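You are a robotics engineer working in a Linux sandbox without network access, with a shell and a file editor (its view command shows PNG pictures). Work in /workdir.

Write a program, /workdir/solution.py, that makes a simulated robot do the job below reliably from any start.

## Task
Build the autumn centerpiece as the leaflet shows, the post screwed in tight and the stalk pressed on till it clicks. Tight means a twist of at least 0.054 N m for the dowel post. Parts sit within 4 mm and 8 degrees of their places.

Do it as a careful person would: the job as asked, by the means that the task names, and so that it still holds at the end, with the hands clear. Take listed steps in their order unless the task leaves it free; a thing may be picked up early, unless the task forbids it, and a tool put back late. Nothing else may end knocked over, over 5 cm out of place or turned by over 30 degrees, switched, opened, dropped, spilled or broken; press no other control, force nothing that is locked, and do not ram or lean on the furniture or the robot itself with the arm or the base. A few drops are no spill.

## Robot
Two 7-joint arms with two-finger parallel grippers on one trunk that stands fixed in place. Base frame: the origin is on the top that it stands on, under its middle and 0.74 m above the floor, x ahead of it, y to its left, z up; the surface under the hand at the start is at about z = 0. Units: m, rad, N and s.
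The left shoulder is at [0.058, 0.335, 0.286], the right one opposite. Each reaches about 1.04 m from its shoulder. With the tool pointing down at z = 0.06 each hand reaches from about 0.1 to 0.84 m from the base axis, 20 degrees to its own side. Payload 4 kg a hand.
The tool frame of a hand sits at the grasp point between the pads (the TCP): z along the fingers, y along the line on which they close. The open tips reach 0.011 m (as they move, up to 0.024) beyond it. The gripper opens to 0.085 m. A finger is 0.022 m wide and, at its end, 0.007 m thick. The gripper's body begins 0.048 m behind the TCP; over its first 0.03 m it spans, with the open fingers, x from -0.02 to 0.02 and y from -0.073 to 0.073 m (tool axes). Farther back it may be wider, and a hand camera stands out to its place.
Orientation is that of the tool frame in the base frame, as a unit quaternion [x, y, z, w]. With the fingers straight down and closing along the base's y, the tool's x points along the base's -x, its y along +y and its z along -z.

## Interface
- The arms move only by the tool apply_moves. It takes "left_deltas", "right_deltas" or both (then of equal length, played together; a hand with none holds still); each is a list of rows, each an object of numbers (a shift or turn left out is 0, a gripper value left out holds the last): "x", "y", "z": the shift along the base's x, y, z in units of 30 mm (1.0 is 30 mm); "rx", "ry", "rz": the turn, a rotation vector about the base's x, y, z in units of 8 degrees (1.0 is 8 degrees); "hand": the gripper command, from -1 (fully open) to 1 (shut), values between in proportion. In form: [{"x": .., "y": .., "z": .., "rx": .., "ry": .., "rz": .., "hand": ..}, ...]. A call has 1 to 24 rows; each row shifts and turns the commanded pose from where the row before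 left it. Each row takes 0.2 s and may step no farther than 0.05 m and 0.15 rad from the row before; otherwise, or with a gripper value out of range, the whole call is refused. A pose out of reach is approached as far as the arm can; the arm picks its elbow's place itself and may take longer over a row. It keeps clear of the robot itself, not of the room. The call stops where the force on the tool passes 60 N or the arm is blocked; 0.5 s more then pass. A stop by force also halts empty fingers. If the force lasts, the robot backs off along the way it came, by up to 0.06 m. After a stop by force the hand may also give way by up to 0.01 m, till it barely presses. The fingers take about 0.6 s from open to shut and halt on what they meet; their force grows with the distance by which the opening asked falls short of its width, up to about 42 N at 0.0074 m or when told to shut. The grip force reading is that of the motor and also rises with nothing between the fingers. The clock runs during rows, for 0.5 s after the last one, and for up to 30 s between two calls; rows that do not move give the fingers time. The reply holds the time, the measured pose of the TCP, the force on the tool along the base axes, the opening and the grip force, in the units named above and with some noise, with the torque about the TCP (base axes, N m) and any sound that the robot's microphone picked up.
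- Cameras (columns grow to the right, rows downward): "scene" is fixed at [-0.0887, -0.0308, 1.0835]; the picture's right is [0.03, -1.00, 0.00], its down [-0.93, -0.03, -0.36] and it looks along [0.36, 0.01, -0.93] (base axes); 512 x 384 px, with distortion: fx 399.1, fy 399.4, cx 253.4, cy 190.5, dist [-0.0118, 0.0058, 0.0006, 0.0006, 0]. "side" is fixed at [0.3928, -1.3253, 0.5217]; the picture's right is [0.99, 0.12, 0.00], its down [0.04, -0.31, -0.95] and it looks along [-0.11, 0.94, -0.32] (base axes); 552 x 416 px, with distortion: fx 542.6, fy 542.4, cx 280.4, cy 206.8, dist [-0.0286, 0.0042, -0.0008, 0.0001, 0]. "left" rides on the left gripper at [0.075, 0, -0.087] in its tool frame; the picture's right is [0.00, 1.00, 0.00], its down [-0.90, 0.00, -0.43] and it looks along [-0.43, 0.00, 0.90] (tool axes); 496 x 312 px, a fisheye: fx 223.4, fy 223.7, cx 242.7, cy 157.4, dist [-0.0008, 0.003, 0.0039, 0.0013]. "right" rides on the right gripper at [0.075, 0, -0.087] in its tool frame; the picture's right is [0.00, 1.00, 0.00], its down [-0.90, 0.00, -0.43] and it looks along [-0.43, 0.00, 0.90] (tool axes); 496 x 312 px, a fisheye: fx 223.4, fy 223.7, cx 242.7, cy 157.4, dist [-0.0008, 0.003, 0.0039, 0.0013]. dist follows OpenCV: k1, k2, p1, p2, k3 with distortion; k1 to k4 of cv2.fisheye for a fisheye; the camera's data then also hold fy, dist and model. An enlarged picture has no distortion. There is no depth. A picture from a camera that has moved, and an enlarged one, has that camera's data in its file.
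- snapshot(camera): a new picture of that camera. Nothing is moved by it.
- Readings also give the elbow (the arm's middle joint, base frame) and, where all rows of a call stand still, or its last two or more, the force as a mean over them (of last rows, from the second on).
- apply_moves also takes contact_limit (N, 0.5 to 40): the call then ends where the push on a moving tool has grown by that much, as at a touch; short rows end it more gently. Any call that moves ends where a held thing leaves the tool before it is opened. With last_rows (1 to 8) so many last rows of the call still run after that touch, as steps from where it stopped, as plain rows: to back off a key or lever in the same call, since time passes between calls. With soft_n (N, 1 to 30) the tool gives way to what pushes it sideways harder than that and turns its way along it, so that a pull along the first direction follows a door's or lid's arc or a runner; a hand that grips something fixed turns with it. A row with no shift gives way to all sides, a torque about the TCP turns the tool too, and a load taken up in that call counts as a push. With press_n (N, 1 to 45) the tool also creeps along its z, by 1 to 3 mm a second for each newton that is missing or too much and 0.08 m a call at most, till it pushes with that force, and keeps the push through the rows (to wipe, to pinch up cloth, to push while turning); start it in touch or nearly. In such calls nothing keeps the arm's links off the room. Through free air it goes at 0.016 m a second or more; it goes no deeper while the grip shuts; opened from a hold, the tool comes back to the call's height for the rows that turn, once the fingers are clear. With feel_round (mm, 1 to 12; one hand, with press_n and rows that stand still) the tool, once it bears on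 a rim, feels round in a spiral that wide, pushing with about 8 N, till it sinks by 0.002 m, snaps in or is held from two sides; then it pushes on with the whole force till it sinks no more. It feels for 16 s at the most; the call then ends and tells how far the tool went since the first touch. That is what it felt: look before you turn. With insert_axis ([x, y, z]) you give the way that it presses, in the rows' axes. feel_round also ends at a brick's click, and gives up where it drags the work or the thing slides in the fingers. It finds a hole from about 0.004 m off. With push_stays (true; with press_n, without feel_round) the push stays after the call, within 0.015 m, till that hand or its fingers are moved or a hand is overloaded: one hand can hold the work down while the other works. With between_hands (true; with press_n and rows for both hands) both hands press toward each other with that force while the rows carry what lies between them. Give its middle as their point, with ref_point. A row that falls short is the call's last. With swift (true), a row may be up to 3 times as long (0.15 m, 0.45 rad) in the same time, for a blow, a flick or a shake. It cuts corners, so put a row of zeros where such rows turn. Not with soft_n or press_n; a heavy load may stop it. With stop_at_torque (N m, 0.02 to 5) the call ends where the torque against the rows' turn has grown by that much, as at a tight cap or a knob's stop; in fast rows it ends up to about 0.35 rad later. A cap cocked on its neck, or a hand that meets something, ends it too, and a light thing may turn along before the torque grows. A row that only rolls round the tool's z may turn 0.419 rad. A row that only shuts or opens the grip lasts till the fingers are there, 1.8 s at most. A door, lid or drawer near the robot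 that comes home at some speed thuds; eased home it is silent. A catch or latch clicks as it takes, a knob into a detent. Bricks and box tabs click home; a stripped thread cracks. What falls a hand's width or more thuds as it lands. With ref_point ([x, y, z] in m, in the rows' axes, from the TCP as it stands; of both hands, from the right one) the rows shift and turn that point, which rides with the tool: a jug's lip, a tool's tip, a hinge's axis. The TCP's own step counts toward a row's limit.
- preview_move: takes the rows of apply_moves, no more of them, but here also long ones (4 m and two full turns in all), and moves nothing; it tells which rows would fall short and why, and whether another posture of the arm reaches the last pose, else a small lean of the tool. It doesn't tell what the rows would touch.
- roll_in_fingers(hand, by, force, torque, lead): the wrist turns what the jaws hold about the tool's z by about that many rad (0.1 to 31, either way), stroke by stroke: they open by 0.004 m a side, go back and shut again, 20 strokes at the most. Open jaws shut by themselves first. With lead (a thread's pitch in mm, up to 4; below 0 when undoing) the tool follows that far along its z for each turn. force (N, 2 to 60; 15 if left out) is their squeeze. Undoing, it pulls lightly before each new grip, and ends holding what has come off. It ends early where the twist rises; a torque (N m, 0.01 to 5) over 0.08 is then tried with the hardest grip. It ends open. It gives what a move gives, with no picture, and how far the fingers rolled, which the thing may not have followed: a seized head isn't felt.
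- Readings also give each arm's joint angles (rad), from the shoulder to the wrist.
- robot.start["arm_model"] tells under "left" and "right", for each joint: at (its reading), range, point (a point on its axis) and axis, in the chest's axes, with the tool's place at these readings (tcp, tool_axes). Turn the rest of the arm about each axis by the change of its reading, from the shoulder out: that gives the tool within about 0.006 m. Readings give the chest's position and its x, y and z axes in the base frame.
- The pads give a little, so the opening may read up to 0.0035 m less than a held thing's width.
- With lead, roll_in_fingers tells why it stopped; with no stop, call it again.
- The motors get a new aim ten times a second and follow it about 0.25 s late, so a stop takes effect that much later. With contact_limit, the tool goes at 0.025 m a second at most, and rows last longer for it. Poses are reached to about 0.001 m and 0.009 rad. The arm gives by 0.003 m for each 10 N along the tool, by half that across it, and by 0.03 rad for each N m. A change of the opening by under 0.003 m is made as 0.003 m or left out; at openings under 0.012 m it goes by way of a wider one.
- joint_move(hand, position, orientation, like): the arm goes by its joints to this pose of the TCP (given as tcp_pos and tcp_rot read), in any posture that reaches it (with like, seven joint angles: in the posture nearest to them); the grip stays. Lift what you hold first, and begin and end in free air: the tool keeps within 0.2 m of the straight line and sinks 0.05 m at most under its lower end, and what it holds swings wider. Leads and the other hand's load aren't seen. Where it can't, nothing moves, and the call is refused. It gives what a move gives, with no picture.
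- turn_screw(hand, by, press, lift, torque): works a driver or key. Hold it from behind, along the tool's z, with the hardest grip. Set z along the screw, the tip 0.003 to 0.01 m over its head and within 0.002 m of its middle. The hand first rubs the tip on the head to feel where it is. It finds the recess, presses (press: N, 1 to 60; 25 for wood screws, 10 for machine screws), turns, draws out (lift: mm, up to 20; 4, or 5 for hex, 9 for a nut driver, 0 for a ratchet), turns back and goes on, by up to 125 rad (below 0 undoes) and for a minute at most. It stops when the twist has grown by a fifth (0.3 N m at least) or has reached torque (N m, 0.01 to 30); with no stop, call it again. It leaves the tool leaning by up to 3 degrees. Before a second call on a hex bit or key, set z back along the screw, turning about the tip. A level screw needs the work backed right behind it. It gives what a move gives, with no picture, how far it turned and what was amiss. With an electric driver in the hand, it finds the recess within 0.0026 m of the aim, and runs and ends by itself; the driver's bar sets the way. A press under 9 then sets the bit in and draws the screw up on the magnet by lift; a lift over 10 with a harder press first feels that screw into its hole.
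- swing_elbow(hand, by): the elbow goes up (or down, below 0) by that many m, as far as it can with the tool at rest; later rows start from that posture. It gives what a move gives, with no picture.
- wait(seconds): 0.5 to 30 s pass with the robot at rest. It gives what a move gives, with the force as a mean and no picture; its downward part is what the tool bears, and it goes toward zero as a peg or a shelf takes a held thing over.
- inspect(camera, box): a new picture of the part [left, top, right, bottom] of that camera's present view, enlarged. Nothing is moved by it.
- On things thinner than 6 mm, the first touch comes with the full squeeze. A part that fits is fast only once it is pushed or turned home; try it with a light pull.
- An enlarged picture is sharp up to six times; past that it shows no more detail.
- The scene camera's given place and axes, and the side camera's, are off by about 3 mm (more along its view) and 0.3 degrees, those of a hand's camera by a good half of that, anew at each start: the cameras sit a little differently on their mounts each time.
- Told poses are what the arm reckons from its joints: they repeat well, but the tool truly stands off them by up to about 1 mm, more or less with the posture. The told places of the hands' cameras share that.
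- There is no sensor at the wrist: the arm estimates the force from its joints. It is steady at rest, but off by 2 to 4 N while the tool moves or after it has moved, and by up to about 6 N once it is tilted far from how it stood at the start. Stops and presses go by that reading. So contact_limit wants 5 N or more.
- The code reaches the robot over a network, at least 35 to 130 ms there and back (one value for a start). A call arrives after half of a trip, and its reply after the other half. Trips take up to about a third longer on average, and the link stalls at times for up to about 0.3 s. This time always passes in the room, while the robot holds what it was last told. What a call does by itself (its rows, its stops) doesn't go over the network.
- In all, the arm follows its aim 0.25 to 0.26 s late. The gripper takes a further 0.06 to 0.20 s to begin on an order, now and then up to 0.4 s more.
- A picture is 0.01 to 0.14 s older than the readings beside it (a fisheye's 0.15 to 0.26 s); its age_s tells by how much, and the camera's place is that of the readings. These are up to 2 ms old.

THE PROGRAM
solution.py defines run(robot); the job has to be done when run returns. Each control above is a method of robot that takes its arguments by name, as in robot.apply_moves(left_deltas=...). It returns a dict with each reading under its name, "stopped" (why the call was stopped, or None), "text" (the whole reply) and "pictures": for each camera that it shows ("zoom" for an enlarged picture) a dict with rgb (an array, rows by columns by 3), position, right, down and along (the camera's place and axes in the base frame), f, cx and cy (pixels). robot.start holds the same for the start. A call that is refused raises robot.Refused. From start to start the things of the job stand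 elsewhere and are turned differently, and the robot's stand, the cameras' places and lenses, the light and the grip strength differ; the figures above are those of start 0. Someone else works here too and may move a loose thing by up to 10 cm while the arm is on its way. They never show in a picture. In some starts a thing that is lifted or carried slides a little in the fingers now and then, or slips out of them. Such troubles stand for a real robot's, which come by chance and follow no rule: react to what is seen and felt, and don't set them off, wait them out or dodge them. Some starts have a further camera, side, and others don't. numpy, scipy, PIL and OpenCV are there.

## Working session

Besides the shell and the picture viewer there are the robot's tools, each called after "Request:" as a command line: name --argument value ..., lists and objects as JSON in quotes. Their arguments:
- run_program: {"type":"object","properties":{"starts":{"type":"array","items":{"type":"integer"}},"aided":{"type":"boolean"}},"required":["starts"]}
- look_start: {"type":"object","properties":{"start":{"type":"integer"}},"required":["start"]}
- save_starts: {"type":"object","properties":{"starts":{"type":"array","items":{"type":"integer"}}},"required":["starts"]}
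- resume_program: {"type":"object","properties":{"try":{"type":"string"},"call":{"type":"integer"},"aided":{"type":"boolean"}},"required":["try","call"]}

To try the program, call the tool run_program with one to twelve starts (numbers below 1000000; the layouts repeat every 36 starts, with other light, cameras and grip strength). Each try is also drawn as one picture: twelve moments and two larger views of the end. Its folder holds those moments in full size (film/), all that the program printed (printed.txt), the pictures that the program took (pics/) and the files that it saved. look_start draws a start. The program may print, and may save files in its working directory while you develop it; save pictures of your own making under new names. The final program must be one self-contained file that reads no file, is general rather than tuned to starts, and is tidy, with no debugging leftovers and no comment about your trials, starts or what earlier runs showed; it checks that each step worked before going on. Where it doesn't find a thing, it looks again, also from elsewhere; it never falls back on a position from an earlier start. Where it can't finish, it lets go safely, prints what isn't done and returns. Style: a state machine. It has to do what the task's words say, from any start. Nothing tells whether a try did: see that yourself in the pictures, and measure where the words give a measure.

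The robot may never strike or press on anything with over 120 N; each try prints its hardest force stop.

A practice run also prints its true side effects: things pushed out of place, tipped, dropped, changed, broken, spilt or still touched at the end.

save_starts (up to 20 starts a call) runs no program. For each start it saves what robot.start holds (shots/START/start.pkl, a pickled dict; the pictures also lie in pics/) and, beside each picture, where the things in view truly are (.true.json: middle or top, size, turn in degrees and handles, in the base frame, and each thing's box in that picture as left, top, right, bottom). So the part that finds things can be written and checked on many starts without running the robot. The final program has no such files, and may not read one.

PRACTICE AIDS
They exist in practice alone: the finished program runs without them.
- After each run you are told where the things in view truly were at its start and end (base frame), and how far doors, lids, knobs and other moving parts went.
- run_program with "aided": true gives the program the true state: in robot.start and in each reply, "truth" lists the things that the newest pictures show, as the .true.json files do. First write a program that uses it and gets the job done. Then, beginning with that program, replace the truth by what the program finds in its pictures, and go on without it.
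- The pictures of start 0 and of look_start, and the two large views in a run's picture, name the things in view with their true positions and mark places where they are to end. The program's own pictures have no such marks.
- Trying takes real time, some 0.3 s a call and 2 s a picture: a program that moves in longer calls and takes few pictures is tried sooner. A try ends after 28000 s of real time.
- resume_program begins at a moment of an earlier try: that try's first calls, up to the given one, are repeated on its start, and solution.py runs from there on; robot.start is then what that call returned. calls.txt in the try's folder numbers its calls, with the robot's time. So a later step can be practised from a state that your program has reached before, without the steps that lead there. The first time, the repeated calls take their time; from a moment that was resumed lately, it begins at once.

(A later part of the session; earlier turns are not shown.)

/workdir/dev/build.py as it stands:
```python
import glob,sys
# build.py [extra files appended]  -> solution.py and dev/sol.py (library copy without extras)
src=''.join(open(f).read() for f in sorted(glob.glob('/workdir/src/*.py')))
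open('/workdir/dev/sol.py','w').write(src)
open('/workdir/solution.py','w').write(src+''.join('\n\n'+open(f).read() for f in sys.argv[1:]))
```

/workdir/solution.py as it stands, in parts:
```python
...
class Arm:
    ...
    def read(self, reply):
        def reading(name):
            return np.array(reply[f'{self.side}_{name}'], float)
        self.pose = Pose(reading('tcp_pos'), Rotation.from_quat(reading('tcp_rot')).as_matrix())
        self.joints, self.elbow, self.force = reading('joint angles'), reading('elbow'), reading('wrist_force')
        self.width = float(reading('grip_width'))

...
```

```bash
cd /workdir && cat src/c_vision.py
```

```text
# ---------------------------------------------------------------- pictures

def behind_fingers(eye, points, opening):
    """Whether the gripper is in the line of sight to these points. All in the tool frame."""
    y, z = opening / 2, fingertip(opening)
    way = np.where(abs(points - eye) < 1e-9, 1e-9, points - eye)
    boxes = [((-0.02, -0.075, -0.2), (0.02, 0.075, z - 0.062))]
    for side in (1, -1):
        boxes += [((-0.0115, side * (y + 0.0004), z - 0.04), (0.0115, side * (y + 0.013), z + 0.0005)),
                  ((-0.02, side * (y + 0.003), z - 0.065), (0.02, side * (y + 0.03), z - 0.036))]
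    hidden = np.zeros(way.shape[:-1], bool)
    for corner, opposite in boxes:
        first, second = (corner - eye) / way, (opposite - eye) / way
        enter, leave = np.minimum(first, second).max(-1), np.maximum(first, second).min(-1)
        hidden |= (enter < leave) & (enter < 1) & (leave > 0)
    return hidden


class Picture:
    """An enlarged, undistorted picture of a hand's camera."""

    def __init__(self, data, camera, tool, opening, focus, load=None, cast=0.0):
        self.camera, self.tool, self.opening, self.focus, self.load = camera, tool, opening, focus, load
        self.f, self.centre = data['f'], np.array([data['cx'], data['cy']])
        self.size = np.array(data['rgb'].shape[1::-1])
        red, green, blue = cv2.split(np.log(cv2.GaussianBlur(data['rgb'].astype(np.float32), (0, 0), 0.8) + 8))
        self.tones = np.dstack([2.2 * (red - green), 1.5 * (blue - green), green])
        self.cast, self.shares = cast, None

    def recast(self, cast):
        self.cast, self.shares = cast, None

    def project(self, points):
        local = self.camera.into(points)
        return self.f * local[..., :2] / np.maximum(local[..., 2:], 0.01) + self.centre

    def rays(self, pixels):
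        flat = (np.asarray(pixels) - self.centre) / self.f
        return unit(np.concatenate([flat, np.ones_like(flat[..., :1])], -1) @ self.camera.axes.T)

    def at_height(self, pixels, z):
        rays = self.rays(pixels)
        return self.camera.p + rays * (z - self.camera.p[2]) / np.minimum(rays[..., 2:], -0.02)

    def scale(self, points):
        """Pixels to the metre there."""
        return self.f / np.maximum(self.camera.into(points)[..., 2], 0.01)

    def shows(self, points, border=0):
        pixels = self.project(points)
        within = ((pixels > border) & (pixels < self.size - 1 - border)).all(-1)
        return within & ~behind_fingers(self.tool.into(self.camera.p), self.tool.into(points), self.opening)

    def looks(self):
        """At half size: warmth, tint, lightness and roughness, less the camera's cast."""
        redness, blueness, green = cv2.split(self.tones / np.float32([2.2, 1.5, 1]))
        light = green + redness / 2
        zoom = 1000 / self.scale(self.focus)
        coarse = cv2.resize(cv2.GaussianBlur(light, (0, 0), 0.4 / zoom), None, fx=zoom, fy=zoom)
        rough = cv2.GaussianBlur(np.sqrt(np.maximum(cv2.cornerMinEigenVal(coarse, 7), 0)), (0, 0), 1.0)
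        maps = 0.55 * redness - 0.83 * blueness, 0.83 * redness + 0.55 * blueness, light, np.log(rough + 0.01)
        return np.dstack([cv2.resize(one, self.size // 2, interpolation=cv2.INTER_AREA) for one in maps]) - self.cast

    def colour(self, names):
        """For each pixel, the chance that it has one of these colours."""
        if self.shares is None:
            self.shares = colour_shares(self.looks().astype(np.float32))
            self.shares['glare'] = cv2.resize(np.clip((self.tones[..., 2] - 5.53) / 0.03, 0, 1), self.size // 2)
        return cv2.resize(np.minimum(sum(self.shares[name] for name in names), 1), self.size)


def sample(image, pixels):
    pixels = np.asarray(pixels, np.float32)
    return cv2.remap(image, pixels[..., 0], pixels[..., 1], cv2.INTER_LINEAR, borderMode=cv2.BORDER_REPLICATE)


def colour_at(points, colours, pictures):
    """The chance that the points have one of the colours; not a number where no picture shows them."""
    points = points.reshape(-1, *points.shape[-2:])
    seen = np.array([picture.shows(points) for picture in pictures])
    values = np.array([sample(picture.colour(colours), picture.project(points)) for picture in pictures])
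    return (values * seen).sum(0) / np.where(seen.any(0), seen.sum(0), np.nan)


# ---------------------------------------------------------------- the edges that a thing should show

@dataclass
class Edges:
    points: np.ndarray
    along: np.ndarray       # direction of the edge
    outward: np.ndarray     # away from the thing's own colour
    slack: np.ndarray       # how far the real edge may stray
    outer: np.ndarray       # whether it borders on the background
    dark: np.ndarray        # whether it runs round a dark hole

    def only(self, keep):
        return Edges(*(values[keep] for values in vars(self).values()))


def make_edges(points, along, outward, slack, outer, dark=False):
    return Edges(points, np.broadcast_to(along, points.shape), np.broadcast_to(outward, points.shape),
                 *(np.broadcast_to(value, len(points)) for value in (slack, outer, dark)))


def joined(pieces):
    return Edges(*(np.concatenate(values) for values in zip(*(vars(piece).values() for piece in pieces))))


def circle(centre, radius, spacing, slack, outer, dark=False):
    out = heading(np.linspace(0, 2 * np.pi, max(10, int(2 * np.pi * radius / spacing)), endpoint=False))
    return make_edges(centre + radius * out, np.cross(UP, out), out, slack, outer, dark)


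def rim_edges(kind, eye, spacing):
    """The rims of the holes in the face that is turned to the eye."""
    pieces = []
    for x, y, z, radius in kind.rims:
        face, sign = (kind.height, 1) if z > kind.height / 2 else (0.0, -1)
        if sign * (eye[2] - face) > 0.15 * np.linalg.norm(eye - [x, y, face]):
            rim = circle([x, y, z], radius, min(spacing, 0.0012), 0.0002, False, radius < 0.007 < kind.height)
            crossing = rim.points + (eye - rim.points) * ((face - z) / (eye[2] - z))
            pieces.append(rim.only(np.linalg.norm(crossing[:, :2] - [x, y], axis=1) < radius + abs(face - z) + 1e-6))
    return pieces


def flat_edges(kind, eye, spacing):
    corners = np.vstack([kind.outline, kind.outline[:1]])
    run = np.r_[0, np.cumsum(np.linalg.norm(np.diff(corners, axis=0), axis=1))]
    stops = np.arange(spacing / 2, run[-1], spacing)

    def walk(by):
        return np.stack([np.interp(by % run[-1], run, corners[:, i]) for i in (0, 1)] + [0 * by], -1)
    foot, along = walk(stops), unit(walk(stops + 0.001) - walk(stops - 0.001))
    outward = np.cross(along, UP)
    side_seen = ((eye - foot) * outward).sum(1) > 0
    near, far = (foot + kind.height * UP, foot) if eye[2] > kind.height / 2 else (foot, foot + kind.height * UP)
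    return [make_edges(near, along, outward, kind.profile[0, 2], ~side_seen),
            make_edges(far, along, outward, kind.profile[0, 2], True).only(side_seen)]


def turned_edges(kind, eye, spacing):
    """Where the surface of a turned part bends away from the eye, as far as the part doesn't hide it."""
    z, r, slack = kind.profile.T
    dz, dr = np.diff(np.r_[0, z, z[-1]]), np.diff(np.r_[0, r, 0])
    faces = unit(np.c_[dz, -dr])                        # their normals: away from the axis, along it
    reach, azimuth = max(np.hypot(eye[0], eye[1]), 1e-6), np.arctan2(eye[1], eye[0])
    pieces = []
    for i in range(len(z)):
        step = min(spacing, kind.peg / 20) if z[i] <= kind.peg > 0 else spacing
        if faces[i, 0] * faces[i + 1, 1] > faces[i, 1] * faces[i + 1, 0]:
            ring = circle([0, 0, z[i]], r[i], step, slack[i], True)
            normals = [ring.outward * face[0] + UP * face[1] for face in faces[i:i + 2]]
            seen = [((eye - ring.points) * normal).sum(1) > 0 for normal in normals]
            sight = unit(eye - ring.points)
            normal = normals[0] + normals[1]
            ring.outward = normal - sight * (normal * sight).sum(1, keepdims=True)
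            ring.outer = seen[0] != seen[1]
            crease = faces[i] @ faces[i + 1] < 0.8 and r[i] > 0.0035 and slack[i] < 0.0003
            pieces.append(ring.only(ring.outer | (seen[0] & crease)))
        if i and faces[i, 0] > 0.05:
            cosine = (r[i] - faces[i, 1] / faces[i, 0] * (eye[2] - z[i])) / reach
            count = int(round(np.hypot(dz[i], dr[i]) * reach / np.linalg.norm(eye - z[i] * UP) / step))
            share = ((np.arange(count) + 0.5) / max(count, 1))[:, None]
            for side in (1, -1) if abs(cosine) < 1 else ():
                out = heading(np.array(azimuth + side * np.arccos(cosine)))
                flank = dr[i] * out + dz[i] * UP
                pieces.append(make_edges(r[i - 1] * out + z[i - 1] * UP + share * flank, unit(flank),
                                         faces[i, 0] * out + faces[i, 1] * UP, max(slack[i - 1], slack[i]), True))
    edges = joined(pieces)
    steps = np.geomspace(0.0008, 2 * kind.size, 28)
    line = edges.points[:, None] + np.r_[steps, -steps][:, None] * unit(eye - edges.points)[:, None]
    inside = np.hypot(line[..., 0], line[..., 1]) < kind.radius_at(line[..., 2]) - 0.0002
    on_peg = (edges.points[:, 2] <= kind.peg) & (kind.peg > 0)
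    edges.outer = edges.outer & ~inside[:, len(steps):].any(1) & ~on_peg
    return [edges.only(~inside[:, :len(steps)].any(1) & (edges.outer | (edges.slack < 0.0005)))]


def edges_of(kind, pose, picture, blockers=()):
    eye = pose.into(picture.camera.p)
    spacing = max(3 / picture.scale(pose.p), min(kind.size, 0.05) / 22)
    edges = joined((flat_edges if kind.flat else turned_edges)(kind, eye, spacing) + rim_edges(kind, eye, spacing))
    edges.points, edges.along, edges.outward = pose.out(edges.points), *([edges.along, edges.outward] @ pose.axes.T)
    edges = edges.only(picture.shows(edges.points, 3))
    for blocker in [*blockers, picture.load] if picture.load and picture.load.kind is not kind else blockers:
        edges = edges.only(~blocker.covers(picture.camera.p, edges.points))
    return edges


# ---------------------------------------------------------------- fitting poses to pictures

CHANCE_REWARD = 0.35    # what a line earns on a busy picture by luck


def freedom(shift=(0, 0, 0), turn=(0, 0, 0), axes=np.eye(3)):
    """The motions that a fit may make: columns of (shift, turn) along the given axes, as large as they are likely."""
    sizes = np.r_[np.multiply(shift, MM), np.multiply(turn, DEG)]
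    return (np.kron(np.eye(2), axes) * sizes)[:, sizes > 0]


def moved(pose, pivot, motion):
    turn = spin(motion[3:])
    return Pose(pivot + motion[:3] + turn @ (pose.p - pivot), turn @ pose.axes)


class Probes:
    """Short lines across the expected edges, with what the picture shows along each of them."""

    def __init__(self, picture, edges, colours, pivot, motions, doubt):
        pixels = picture.project(edges.points)

        def flow(shift):
            return (picture.project(edges.points + 1e-4 * shift) - pixels) / 1e-4
        along = unit(flow(edges.along))
        across = along[:, ::-1] * [1, -1]
        across *= np.where((flow(edges.outward) * across).sum(1) < 0, -1, 1)[:, None]
        self.scale, self.outer, self.count = picture.scale(edges.points), edges.outer, len(pixels)
        self.slack = np.hypot(edges.slack * self.scale, 0.8)
        gains = [(flow(motion[:3] + np.cross(motion[3:], edges.points - pivot)) * across).sum(1)
                 for motion in motions.T]
        self.gains = np.stack(gains + [0.6 * edges.slack * self.scale * edges.outer], -1)   # the last: its size
        if self.count == 0:
            return
        self.half = int(min(90, (3 * np.linalg.norm(self.gains @ doubt, axis=1) + 3 * self.slack).max() + 8))
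        lines = pixels[:, None] + np.arange(-self.half, self.half + 1)[:, None] * across[:, None]
        tones = sum(sample(picture.tones, lines + side * along[:, None]) for side in (-1.5, 0, 1.5)) / 3
        step = np.linalg.norm(ndimage.correlate1d(tones, [-0.5, -0.5, 0, 0.5, 0.5], axis=1, mode='nearest'), axis=2)
        crest = (step / (ndimage.maximum_filter1d(step, 7, axis=1) + 1e-6)) ** 8
        crest /= np.maximum(ndimage.uniform_filter1d(crest, 5, axis=1) * 5, 1)
        self.edge = crest * step ** 2 / (step ** 2 + 0.1 ** 2)
        self.contrast = np.tanh(-2 * self.fall(tones[..., 2])) * edges.dark[:, None]
        if colours:
            self.contrast += self.fall(sample(picture.colour(colours), lines)) * edges.outer[:, None]
        self.edge *= np.where((edges.outer & bool(colours) | edges.dark)[:, None], 0.75 + 0.25 * self.contrast, 1)

    def fall(self, values):
        """By how much the values along each line are higher just inside than just outside."""
        span = int(max(3, 0.0025 * np.median(self.scale)))
        total = np.pad(np.cumsum(values, 1), ((0, 0), (span, span)), mode='edge')
        fall = (2 * total[:, span:-span] - total[:, :-2 * span] - total[:, 2 * span:]) / span
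        fall[:, :span] = fall[:, -span:] = 0
        return fall

    def table(self, blur):
        """The reward for each line at each offset, for edges that may be off by this many pixels."""
        width = np.hypot(self.slack, blur)[:, None]
        length = self.edge.shape[1]
        spread = np.exp(-2 * (np.pi * width * np.fft.rfftfreq(length + 40)) ** 2)
        near = np.fft.irfft(np.fft.rfft(self.edge, length + 40) * spread, length + 40)[:, :length] * width * 2.5
        return np.tanh(1.3 * near) + 0.6 * np.maximum(self.contrast, -0.3)

    def rewards(self, table, trials):
        """(trial, line): the reward after each trial motion."""
        offsets = np.clip(trials @ self.gains.T + self.half, 0, 2 * self.half - 1e-3)
        first = offsets.astype(int)
        share, first = offsets - first, first + np.arange(self.count) * table.shape[1]
        return table.take(first) * (1 - share) + table.take(first + 1) * share


@dataclass
class Fit:
    pose: Pose
    support: float      # how well the pictures show the expected edges, about 0 to 1
    weakest: float      # the same for the picture that shows them worst
    fill: float = 0.0   # the share of it that has the expected colour

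    @property
    def score(self):
        return self.support + 0.6 * self.fill


def fit(edges_for, colours, pose, pivot, motions, pictures, effort=1.0):
    """The pose near the given one whose edges the pictures show best, by a narrowing random search."""
    random = np.random.default_rng(0)
    count, trials = motions.shape[1] + 1, int(400 * effort)
    state, doubt = np.zeros(count), np.eye(count)
    for narrowest in (0.25, 0.06, 0.0) if effort >= 1 else (0.2, 0.0):
        now, base = moved(pose, pivot, motions @ state[:-1]), np.r_[state[:-1], 0]
        probes = [Probes(picture, edges_for(now, picture), colours, pivot + motions[:3] @ state[:-1], motions, doubt)
                  for picture in pictures]
        probes = [probe for probe in probes if probe.count >= 8]
        if not probes:
            return Fit(pose, 0.0, 0.0)
        for round_number in range(5):
            tried = state + random.standard_normal((trials, count)) @ doubt.T
            tried[0] = state
            worth = -0.5 * (tried ** 2).sum(1)
            for probe in probes:
                table = probe.table(0.35 * np.linalg.norm(probe.gains @ doubt, axis=1))
                worth += probe.rewards(table, tried - base).sum(1) * min(0.5, 70 / probe.count)
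            best = tried[np.argsort(-worth)[:trials // 12]]
            if narrowest == 0 and round_number == 4:
                best = best[:8]
            state = best[:len(best) // 2].mean(0)
            scatter = (best - state).T @ (best - state) / len(best)
            doubt = np.linalg.cholesky(0.8 * scatter + 0.2 * doubt @ doubt.T * 0.5 + 1e-8 * np.eye(count))
        doubt = np.linalg.cholesky(doubt @ doubt.T + narrowest ** 2 * np.eye(count))
    gains = np.array([(probe.rewards(probe.table(0.0), (state - base)[None]) - CHANCE_REWARD).sum() for probe in probes])
    lines = np.array([max(probe.outer.sum(), 0.6 * probe.count) for probe in probes])
    return Fit(moved(pose, pivot, motions @ state[:-1]), CHANCE_REWARD + gains.sum() / lines.sum(),
               CHANCE_REWARD + (gains / lines).min())


def fit_part(kind, pose, motions, pictures, pivot=None, blockers=(), effort=1.0):
    pivot = pose.out(kind.bulk) if pivot is None else pivot
    found = fit(lambda now, picture: edges_of(kind, now, picture, blockers), kind.colours, pose, pivot, motions,
                pictures, effort)
    found.fill = fill_of(Part(kind, found.pose), pictures)
    return found


def fill_of(part, pictures):
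    """The share of a part's body that has its colour in the pictures."""
    if not part.kind.colours:
        return 0.5
    chances = colour_at(part.pose.out(part.kind.body), part.kind.colours, pictures)
    return float(np.nansum(chances) / max(np.isfinite(chances).sum(), chances.size / 2))
```

```bash
cd /workdir && cat src/d2_find.py; head -c 1500 src/c0_colours.py
```

```text
# ---------------------------------------------------------------- finding things

SEEN = 0.85             # the least score of a fit that counts as a sighting
SOCKET_CREDIT = 0.15    # for a long part that stands in its block
TRAY_WOOD = (0.47, -0.01, 5.2)      # its warmth, tint and lightness
GRID = 0.004
TABLE_X, TABLE_Y = np.arange(0.0, 0.6, GRID), np.arange(-0.7, 0.62, GRID)


def pad_edges(hand, opening):
    """The edges of the two finger pads that the hand's camera sees."""
    y, z = opening / MM / 2, fingertip(opening) / MM
    lines = [((11, 1.6, -33), (11, 1.6, -5)), ((11, 6.8, -33), (11, 6.8, -5)), ((-11, 0.15, -35), (-11, 0.15, -5)),
             ((11, 2.5, -1.7), (11, 6, -1.7)), ((11, 2.5, -36.1), (11, 6, -36.1)), ((-7, 0, 0), (7, 0, 0))]
    pieces = []
    for line in lines:
        for side in (1, -1):
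            start, end = hand.out((np.array(line) + [0, y, z]) * [1, side, 1] * MM)
            pieces.append(make_edges(np.linspace(start, end, 12), unit(end - start), hand.axes[:, 0], 0.0001, False))
    return joined(pieces)


def find_board(kind, pictures, yaws, where=True):
    """A rough pose of a plank or tray: where its outline has its colour inside and not outside."""
    xs, ys = np.meshgrid(TABLE_X, TABLE_Y, indexing='ij')
    chance = colour_at(np.dstack([xs, ys, np.full_like(xs, kind.height)]), kind.colours, pictures)
    chance = np.nan_to_num(chance - 0.4).astype(np.float32)
    span = GRID * np.arange(-52, 53)
    offsets = np.dstack(np.meshgrid(span, span, indexing='ij'))
    best = (-np.inf, None)
    for yaw in yaws:
        side = beside(offsets, prism((0, 0), 0, 0, kind.outline.max(0), yaw))
        template = np.where(side < -0.025, 0.3, np.where(side < 0, 1.0, -1.0 * (side < 0.025)))
        match = np.where(where, cv2.filter2D(chance, -1, template, borderType=cv2.BORDER_CONSTANT), -np.inf)
        if match.max() > best[0]:
            best = (match.max(), Pose([xs.flat[match.argmax()], ys.flat[match.argmax()], 0], spin(yaw * UP)))
    return best[1]


def find_tray(side, pictures):
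    rough = find_board(TRAY, pictures, [0.0], TABLE_Y > 0 if side == 'left' else TABLE_Y < 0)
    return fit_part(TRAY, rough, freedom((5, 5, 0), (0, 0, 1.2)), pictures)


def colour_cast(tray, pictures):
    """By how much a tray's wood looks other than it should in the pictures of one camera."""
    spread = np.random.default_rng(0).uniform([-0.13, -0.1, TRAY.height], [0.13, 0.1, TRAY.height], (400, 3))
    points, looks = tray.out(spread), []
    for picture in pictures:
        shown = sample(picture.looks() + picture.cast, picture.project(points)[None] / 2)[0]
        looks += list(shown[picture.shows(points)])
    return np.r_[np.median(looks, 0)[:3] - TRAY_WOOD, 0] * [0.6, 1, 0.7, 0] if looks else 0.0


def find_plank(pictures):
    """Both ways round are tried; the holes tell them apart."""
    rough = find_board(PLANK, pictures, np.arange(0, 180, 4) * DEG)
    rough = fit_part(PLANK, rough, freedom((5, 5, 0), (0, 0, 2)), pictures).pose
    fits = [fit_part(PLANK, rough @ Pose([0, 0, 0], spin(yaw * UP)), freedom((1, 1, 0), (0, 0, 0.3)), pictures)
            for yaw in (0.0, np.pi)]
    return max(fits, key=lambda found: found.support)


def find_leaflet(room, pictures):
    """The leaflet leans back from behind the trays."""
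    x = np.mean([tray.p[0] for tray in room.trays.values()]) + 0.16
    zs, ys = np.meshgrid(np.arange(0.01, 0.16, GRID), TABLE_Y, indexing='ij')
    chance = np.nan_to_num(colour_at(np.dstack([x + zs / LEAFLET_SLOPE, ys, zs]), LEAFLET.colours, pictures) - 0.25)
    y = TABLE_Y[ndimage.uniform_filter1d(chance.sum(0), int(2 * LEAFLET.radius / GRID), mode='constant').argmax()]
    rough = Pose([x, y, 0])
    found = fit_part(LEAFLET, rough @ SHEET, freedom((10, 8, 0), (0, 0, 2)), pictures, rough.p)
    return found.pose @ SHEET.inverse() if found.support > 0.6 else rough


@dataclass
class Spot:
    """A patch of a kind's colour and size in a picture."""
    strength: float
    picture: Picture
    pixel: np.ndarray

    def at(self, room, height):
        """The point that it shows, so high over the table or whatever lies there."""
        floor = room.floor(self.picture.at_height(self.pixel, height + TRAY.height / 2))
        return self.picture.at_height(self.pixel, height + floor)

    def shows(self, part):
        eye = self.picture.camera.p
        return part.covers(eye, self.picture.at_height(self.pixel[None], 0.0))[0]


def spots(kind, pictures, room):
    """Where the kind may be, the likeliest place first."""
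    found = []
    for picture in pictures if kind.colours else ():
        zoom = 400 / picture.scale(picture.focus)
        chance = cv2.resize(picture.colour(kind.colours), None, fx=zoom, fy=zoom, interpolation=cv2.INTER_AREA)
        blur = 400 * np.sqrt(kind.body.var(0).sum() / 3) * 1.4
        patch = cv2.GaussianBlur(chance, (0, 0), blur) - cv2.GaussianBlur(chance, (0, 0), 2 * blur)
        for row, column in np.argwhere((patch > 0.08) & (patch == ndimage.maximum_filter(patch, 7))):
            pixel = (np.array([column, row]) + 0.5) / zoom - 0.5
            inset = min(*pixel, *(picture.size - pixel)) * zoom / (2.5 * blur)
            found.append(Spot(patch[row, column] * min(inset, 1), picture, pixel))
    kept = []
    for spot in sorted(found, key=lambda spot: -spot.strength):
        point = spot.at(room, kind.bulk[2])
        on_table = -0.06 < point[0] < 0.66 and abs(point[1]) < 0.75
        printed = kind.bulk[2] < 0.025 and spot.shows(Part(LEAFLET, room.leaflet @ SHEET))
        if on_table and not printed and spot.picture.shows(point) and not room.hidden(spot.picture.camera.p, point):
            if all(np.linalg.norm(point - other.at(room, kind.bulk[2])) > 0.025 for other in kept):
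                kept.append(spot)
    return kept


def resting_freedom(kind, pose, shift=3.5):
    """The motions that a fit may make from a guess of how a part rests."""
    turn = (2, 2, 12) if kind.flat else (3, 3, 0) if abs(pose.axis[2]) > 0.99 else (16, 10, 0)
    return np.c_[freedom((shift, shift, shift)), freedom(turn=turn, axes=pose.axes)]


def resting_poses(kind, spot, room, raised):
    """The ways in which the kind may rest at a spot; at a known height it may also lean on something."""
    for lean in kind.rests if raised is None or kind.flat else kind.rests + (45 * DEG, 135 * DEG):
        for yaw in range(0, 180, 30) if kind.flat else [0] if np.sin(lean) < 0.1 else range(0, 360, 45):
            axes = spin(yaw * DEG * UP) @ spin([0, lean, 0])
            bulk = spot.at(room, kind.depth_under(lean)) if raised is None else raised
            yield Pose(bulk - axes @ kind.bulk, axes)


def triangulated(kind, spot, pictures):
    """The point on the line of sight to a spot where all the pictures show the kind's colour."""
    line = spot.picture.at_height(spot.pixel, np.arange(0.0, 0.17, 0.001)[:, None])
    cloud = line[:, None] + (kind.body - kind.bulk)
    shown = np.min([np.nan_to_num(colour_at(cloud, kind.colours, [picture])).mean(1) for picture in pictures], 0)
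    return line[ndimage.gaussian_filter1d(shown, 3).argmax()]


def best_views(kind, point, pictures):
    """The pictures that show most of the kind's colour round a point."""
    fills = np.array([fill_of(Part(kind, Pose(point - kind.bulk)), [picture]) for picture in pictures])
    return [pictures[i] for i in np.argsort(-fills)[:3] if fills[i] >= 0.6 * fills.max()]


def likelihood(found):
    """Parts mostly stand quite upright, and seldom on their heads."""
    return found.score + 0.1 * found.pose.axis[2] + 0.04 * (abs(found.pose.axis[2]) > np.cos(1.5 * DEG))


def fit_resting(kind, pose, motions, pictures, room, effort=1.0):
    """A fit that counts for less where nothing would bear the part."""
    found = fit_part(kind, pose, motions, pictures, blockers=room.blockers(kind, pose.out(kind.bulk)), effort=effort)
    found.support -= np.interp(room.gap_under(Part(kind, found.pose)), (0.003, 0.008), (0, 0.15))
    if kind is POST:
        found.fill = 0.45 * fill_of(Part(replace(POST, colours=('pale', 'cream')), found.pose), pictures)
    return found


def best_fit(kind, guesses, pictures, room, shift=3.5):
    """Tries the guesses roughly, and the best of them well."""
    rough = [fit_resting(kind, pose, resting_freedom(kind, pose, shift), pictures, room, 0.4) for pose in guesses]
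    poses = [found.pose for found in sorted(rough, key=likelihood)[-3:]]
    fits = [fit_resting(kind, pose, 0.6 * resting_freedom(kind, pose), pictures, room) for pose in poses]
    for pose in [pose for pose in poses if abs(pose.axis[2]) > 0.97][-1:]:
        axes = leaning(pose.axis * np.sign(pose.axis[2])).T @ pose.axes
        level = Pose(pose.out(kind.bulk) - axes @ kind.bulk, axes)
        fits.append(fit_resting(kind, level, freedom((2, 2, 2), (0.5, 0.5, 4 * kind.flat)), pictures, room))
    return max(fits, key=likelihood)


def fit_at(kind, spot, pictures, room, stereo):
    """The pose that best explains a spot."""
    raised = triangulated(kind, spot, pictures) if stereo else None
    views = pictures if stereo else best_views(kind, spot.at(room, kind.bulk[2]), pictures)
    return best_fit(kind, resting_poses(kind, spot, room, raised), views, room)


def fit_in_socket(kind, socket, pictures, room):
    views = [picture for picture in pictures if picture.shows(socket.out(kind.bulk))]
    found = fit_part(kind, socket, freedom((2.5, 2.5, 1), (1.2, 1.2, 0)), views, socket.p, room.blockers(kind, socket.p))
    found.support += SOCKET_CREDIT
    return found


def light_bars(picture, room, count):
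    """Where a picture shows a light bar of the post's size on the table: the pixels of its ends, likeliest first."""
    grid = 0.002
    xs, ys = np.meshgrid(*(np.arange(-0.3, 0.3, grid) + middle for middle in picture.focus[:2]), indexing='ij')
    points = np.dstack([xs, ys, np.full_like(xs, 0.018)])
    light = cv2.GaussianBlur(picture.tones[..., 2], (0, 0), 0.4 * grid * picture.scale(picture.focus))
    light, shown = sample(light, picture.project(points)), picture.shows(points)
    yaws, span, matches = np.arange(0, 180, 3) * DEG, grid * np.arange(-48, 49), []
    for yaw in yaws:
        along = abs(np.add.outer(span * np.cos(yaw), span * np.sin(yaw)))
        across = np.add.outer(-span * np.sin(yaw), span * np.cos(yaw))
        aside = 0.0055 / grid * np.array([-np.sin(yaw), np.cos(yaw)])
        flanks = [ndimage.shift(light, step * aside, order=1, mode='nearest') for step in (1, -1, 1.4, -1.4)]
        ridge = np.clip(light - np.maximum(np.minimum(*flanks[::2]), np.minimum(*flanks[1::2])), -0.1, 0.25) * shown
        template = np.maximum(1 - abs(across) / grid, 0) * np.where(along < 0.06, 1, -1.0 * (0.075 < along))
        matches.append(cv2.filter2D(ridge, -1, template.astype(np.float32), borderType=cv2.BORDER_CONSTANT))
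    match, bars = np.max(matches, 0), []
    peaks = np.argwhere((match > 4) & (match == ndimage.maximum_filter(match, 21)))
    for row, column in sorted(peaks, key=lambda peak: -match[tuple(peak)]):
        middle, along = points[row, column], heading(yaws[np.argmax([one[row, column] for one in matches])])
        if len(bars) < count and not room.hidden(picture.camera.p, middle):
            bars.append(picture.project(middle + np.outer([-0.064, 0.064], along)))
    return bars


def lying_poses(ends, picture, room):
    """The lowest pose, either way round, in which the post shows with its ends at these pixels."""
    heights = np.arange(POST.radius, 0.08, 0.002)[:, None]
    first, second = (picture.at_height(end, heights) for end in ends)
    lines = np.linspace(first[:, None], second[None], 25)
    clear = (lines[..., 2] - room.floor(lines) > POST.radius - 0.0021).all(0)
    line = lines.reshape(25, -1, 3)[:, np.where(clear, lines[12, ..., 2], np.inf).argmin()]
    return [Pose(line[12] - way * POST.bulk[2], leaning(way)) for way in unit([line[0] - line[-1], line[-1] - line[0]])]


def sightings(kind, pictures, room, count, stereo=False):
    """Fits for the likeliest places of a kind in the pictures, best first."""
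    fits = [fit_in_socket(kind, socket, pictures, room) for socket in room.sockets(kind)
            if any(picture.shows(socket.out(kind.bulk)) for picture in pictures)]
    if kind is POST and all(found.score < SEEN for found in fits):
        fits += [best_fit(POST, [guess], pictures if stereo else [picture], room, 5) for picture in pictures
                 for ends in light_bars(picture, room, count) for guess in lying_poses(ends, picture, room)]
    places = [spot for spot in spots(kind, pictures, room) if not any(spot.shows(part) for part in room.built)]
    fits += [fit_at(kind, spot, pictures, room, stereo) for spot in places[:count]]
    return sorted((found for found in fits if found.score > SEEN), key=lambda found: -found.score)


def overlap(part, other):
    return np.linalg.norm(part.pose.out(part.kind.bulk) - other.pose.out(other.kind.bulk)) < 0.022


def news(kind, pictures, room, count):
    """The sightings of a kind at places where nothing is known to lie that explains the pictures as well."""
    alike = [other for other in room.loose + room.mirages if other.kind is kind]
    for found in sightings(kind, pictures, room, count):
        part = Part(kind, found.pose)
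        if not any(overlap(part, other) for other in room.built + alike):
            rivals = (best_fit(other.kind, [other.pose], pictures, room) for other in room.loose if overlap(part, other))
            if all(rival.score < found.score - 0.1 for rival in rivals):
                yield found.score, part


def take_stock(wanted, pictures, room):
    """Adds the wanted kinds that the pictures show to the room's loose parts, explaining as many places as it can."""
    fits = [pair for kind in dict.fromkeys(wanted) for pair in news(kind, pictures, room, wanted.count(kind) + 2)]
    places = []
    for score, part in sorted(fits, key=lambda pair: -pair[0]):
        place = next((place for place in places if any(overlap(part, other) for _, other in place.values())), None)
        if place is None:
            places.append({part.kind: (score, part)})
        else:
            place.setdefault(part.kind, (score, part))
    worth = np.reshape([[place[kind][0] - 0.7 if kind in place else 0 for place in places] for kind in wanted],
                       (len(wanted), len(places)))
    for row, column in zip(*linear_sum_assignment(worth, maximize=True)):
        if worth[row, column] > 0:
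            part = places[column][wanted[row]][1]
            room.mirages += [other for other in room.loose if overlap(part, other)]
            room.loose = [other for other in room.loose if not overlap(part, other)] + [part]


# ---------------------------------------------------------------- colours

# Swatches: the colour, its log weight, and the middle and spread of warmth, tint, lightness and roughness.
SWATCHES = [
    ('other',   5.3, ( 0.50,  0.03, 5.32, -4.22), (0.13, 0.039, 0.14, 0.31)),
    ('other',   6.4, (-0.08, -0.01, 4.12, -3.58), (0.14, 0.072, 0.33, 0.57)),
    ('other',   9.0, ( 0.64,  0.03, 5.21, -3.31), (0.06, 0.027, 0.17, 0.61)),
    ('other',   8.2, (-0.19, -0.04, 4.71, -3.43), (0.05, 0.014, 0.20, 0.55)),
    ('other',   9.6, (-0.19, -0.03, 4.63, -4.06), (0.07, 0.018, 0.17, 0.22)),
    ('other',   8.3, ( 0.65,  0.06, 4.88, -3.75), (0.09, 0.027, 0.24, 0.45)),
    ('other',  11.6, ( 0.66,  0.04, 5.14, -4.30), (0.07, 0.021, 0.18, 0.27)),
    ('other',   4.0, ( 0.64,  0.08, 4.77, -3.12), (0.20, 0.072, 0.43, 0.60)),
    ('other',  11.0, (-0.20, -0.04, 4.85, -4.27), (0.05, 0.014, 0.15, 0.16)),
    ('paper',   5.4, ( 0.18,  0.02, 4.90, -3.29), (0.07, 0.028, 0.31, 0.70)),
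    ('paper',   8.7, ( 0.16,  0.01, 5.40, -4.30), (0.04, 0.011, 0.15, 0.18)),
    ('pale',    8.9, ( 0.43, -0.04, 5.37, -4.24), (0.06, 0.026, 0.13, 0.24)),
    ('pale',    4.1, ( 0.64, -0.04, 4.92, -2.68), (0.16, 0.044, 0.52, 0.60)),
    ('pale',    8.9, ( 0.57, -0.01, 5.02, -3.85), (0.07, 0.024, 0.23, 0.75)),
    ('walnut',  6.1, ( 0.35,  0.12, 4.74, -4.03), (0.09, 0.018, 0.22, 0.29)),
    ('walnut',  5.4, ( 0.42,  0.12, 4.33, -3.28), (0.19, 0.027, 0.37, 0.73)),
    ('green',   3.1, ( 0.59, -0.46, 3.64, -2.25), (0.
```

```bash
cd /workdir && python3 dev/rv.py 021_start3 24,27,28,31 4 && echo ok
```

```text
ok
```

View /workdir/m.png

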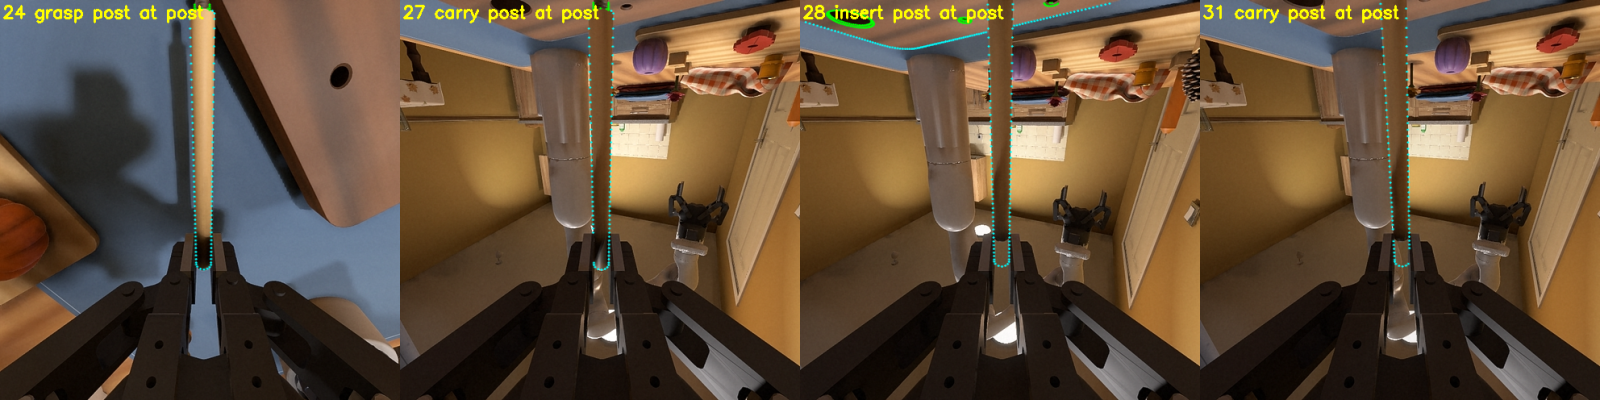

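```bash
cd /workdir && python3 dev/build.py dev/spy.py && python3 -c "import ast;ast.parse(open('solution.py').read())"
```

```text
(no output)
```

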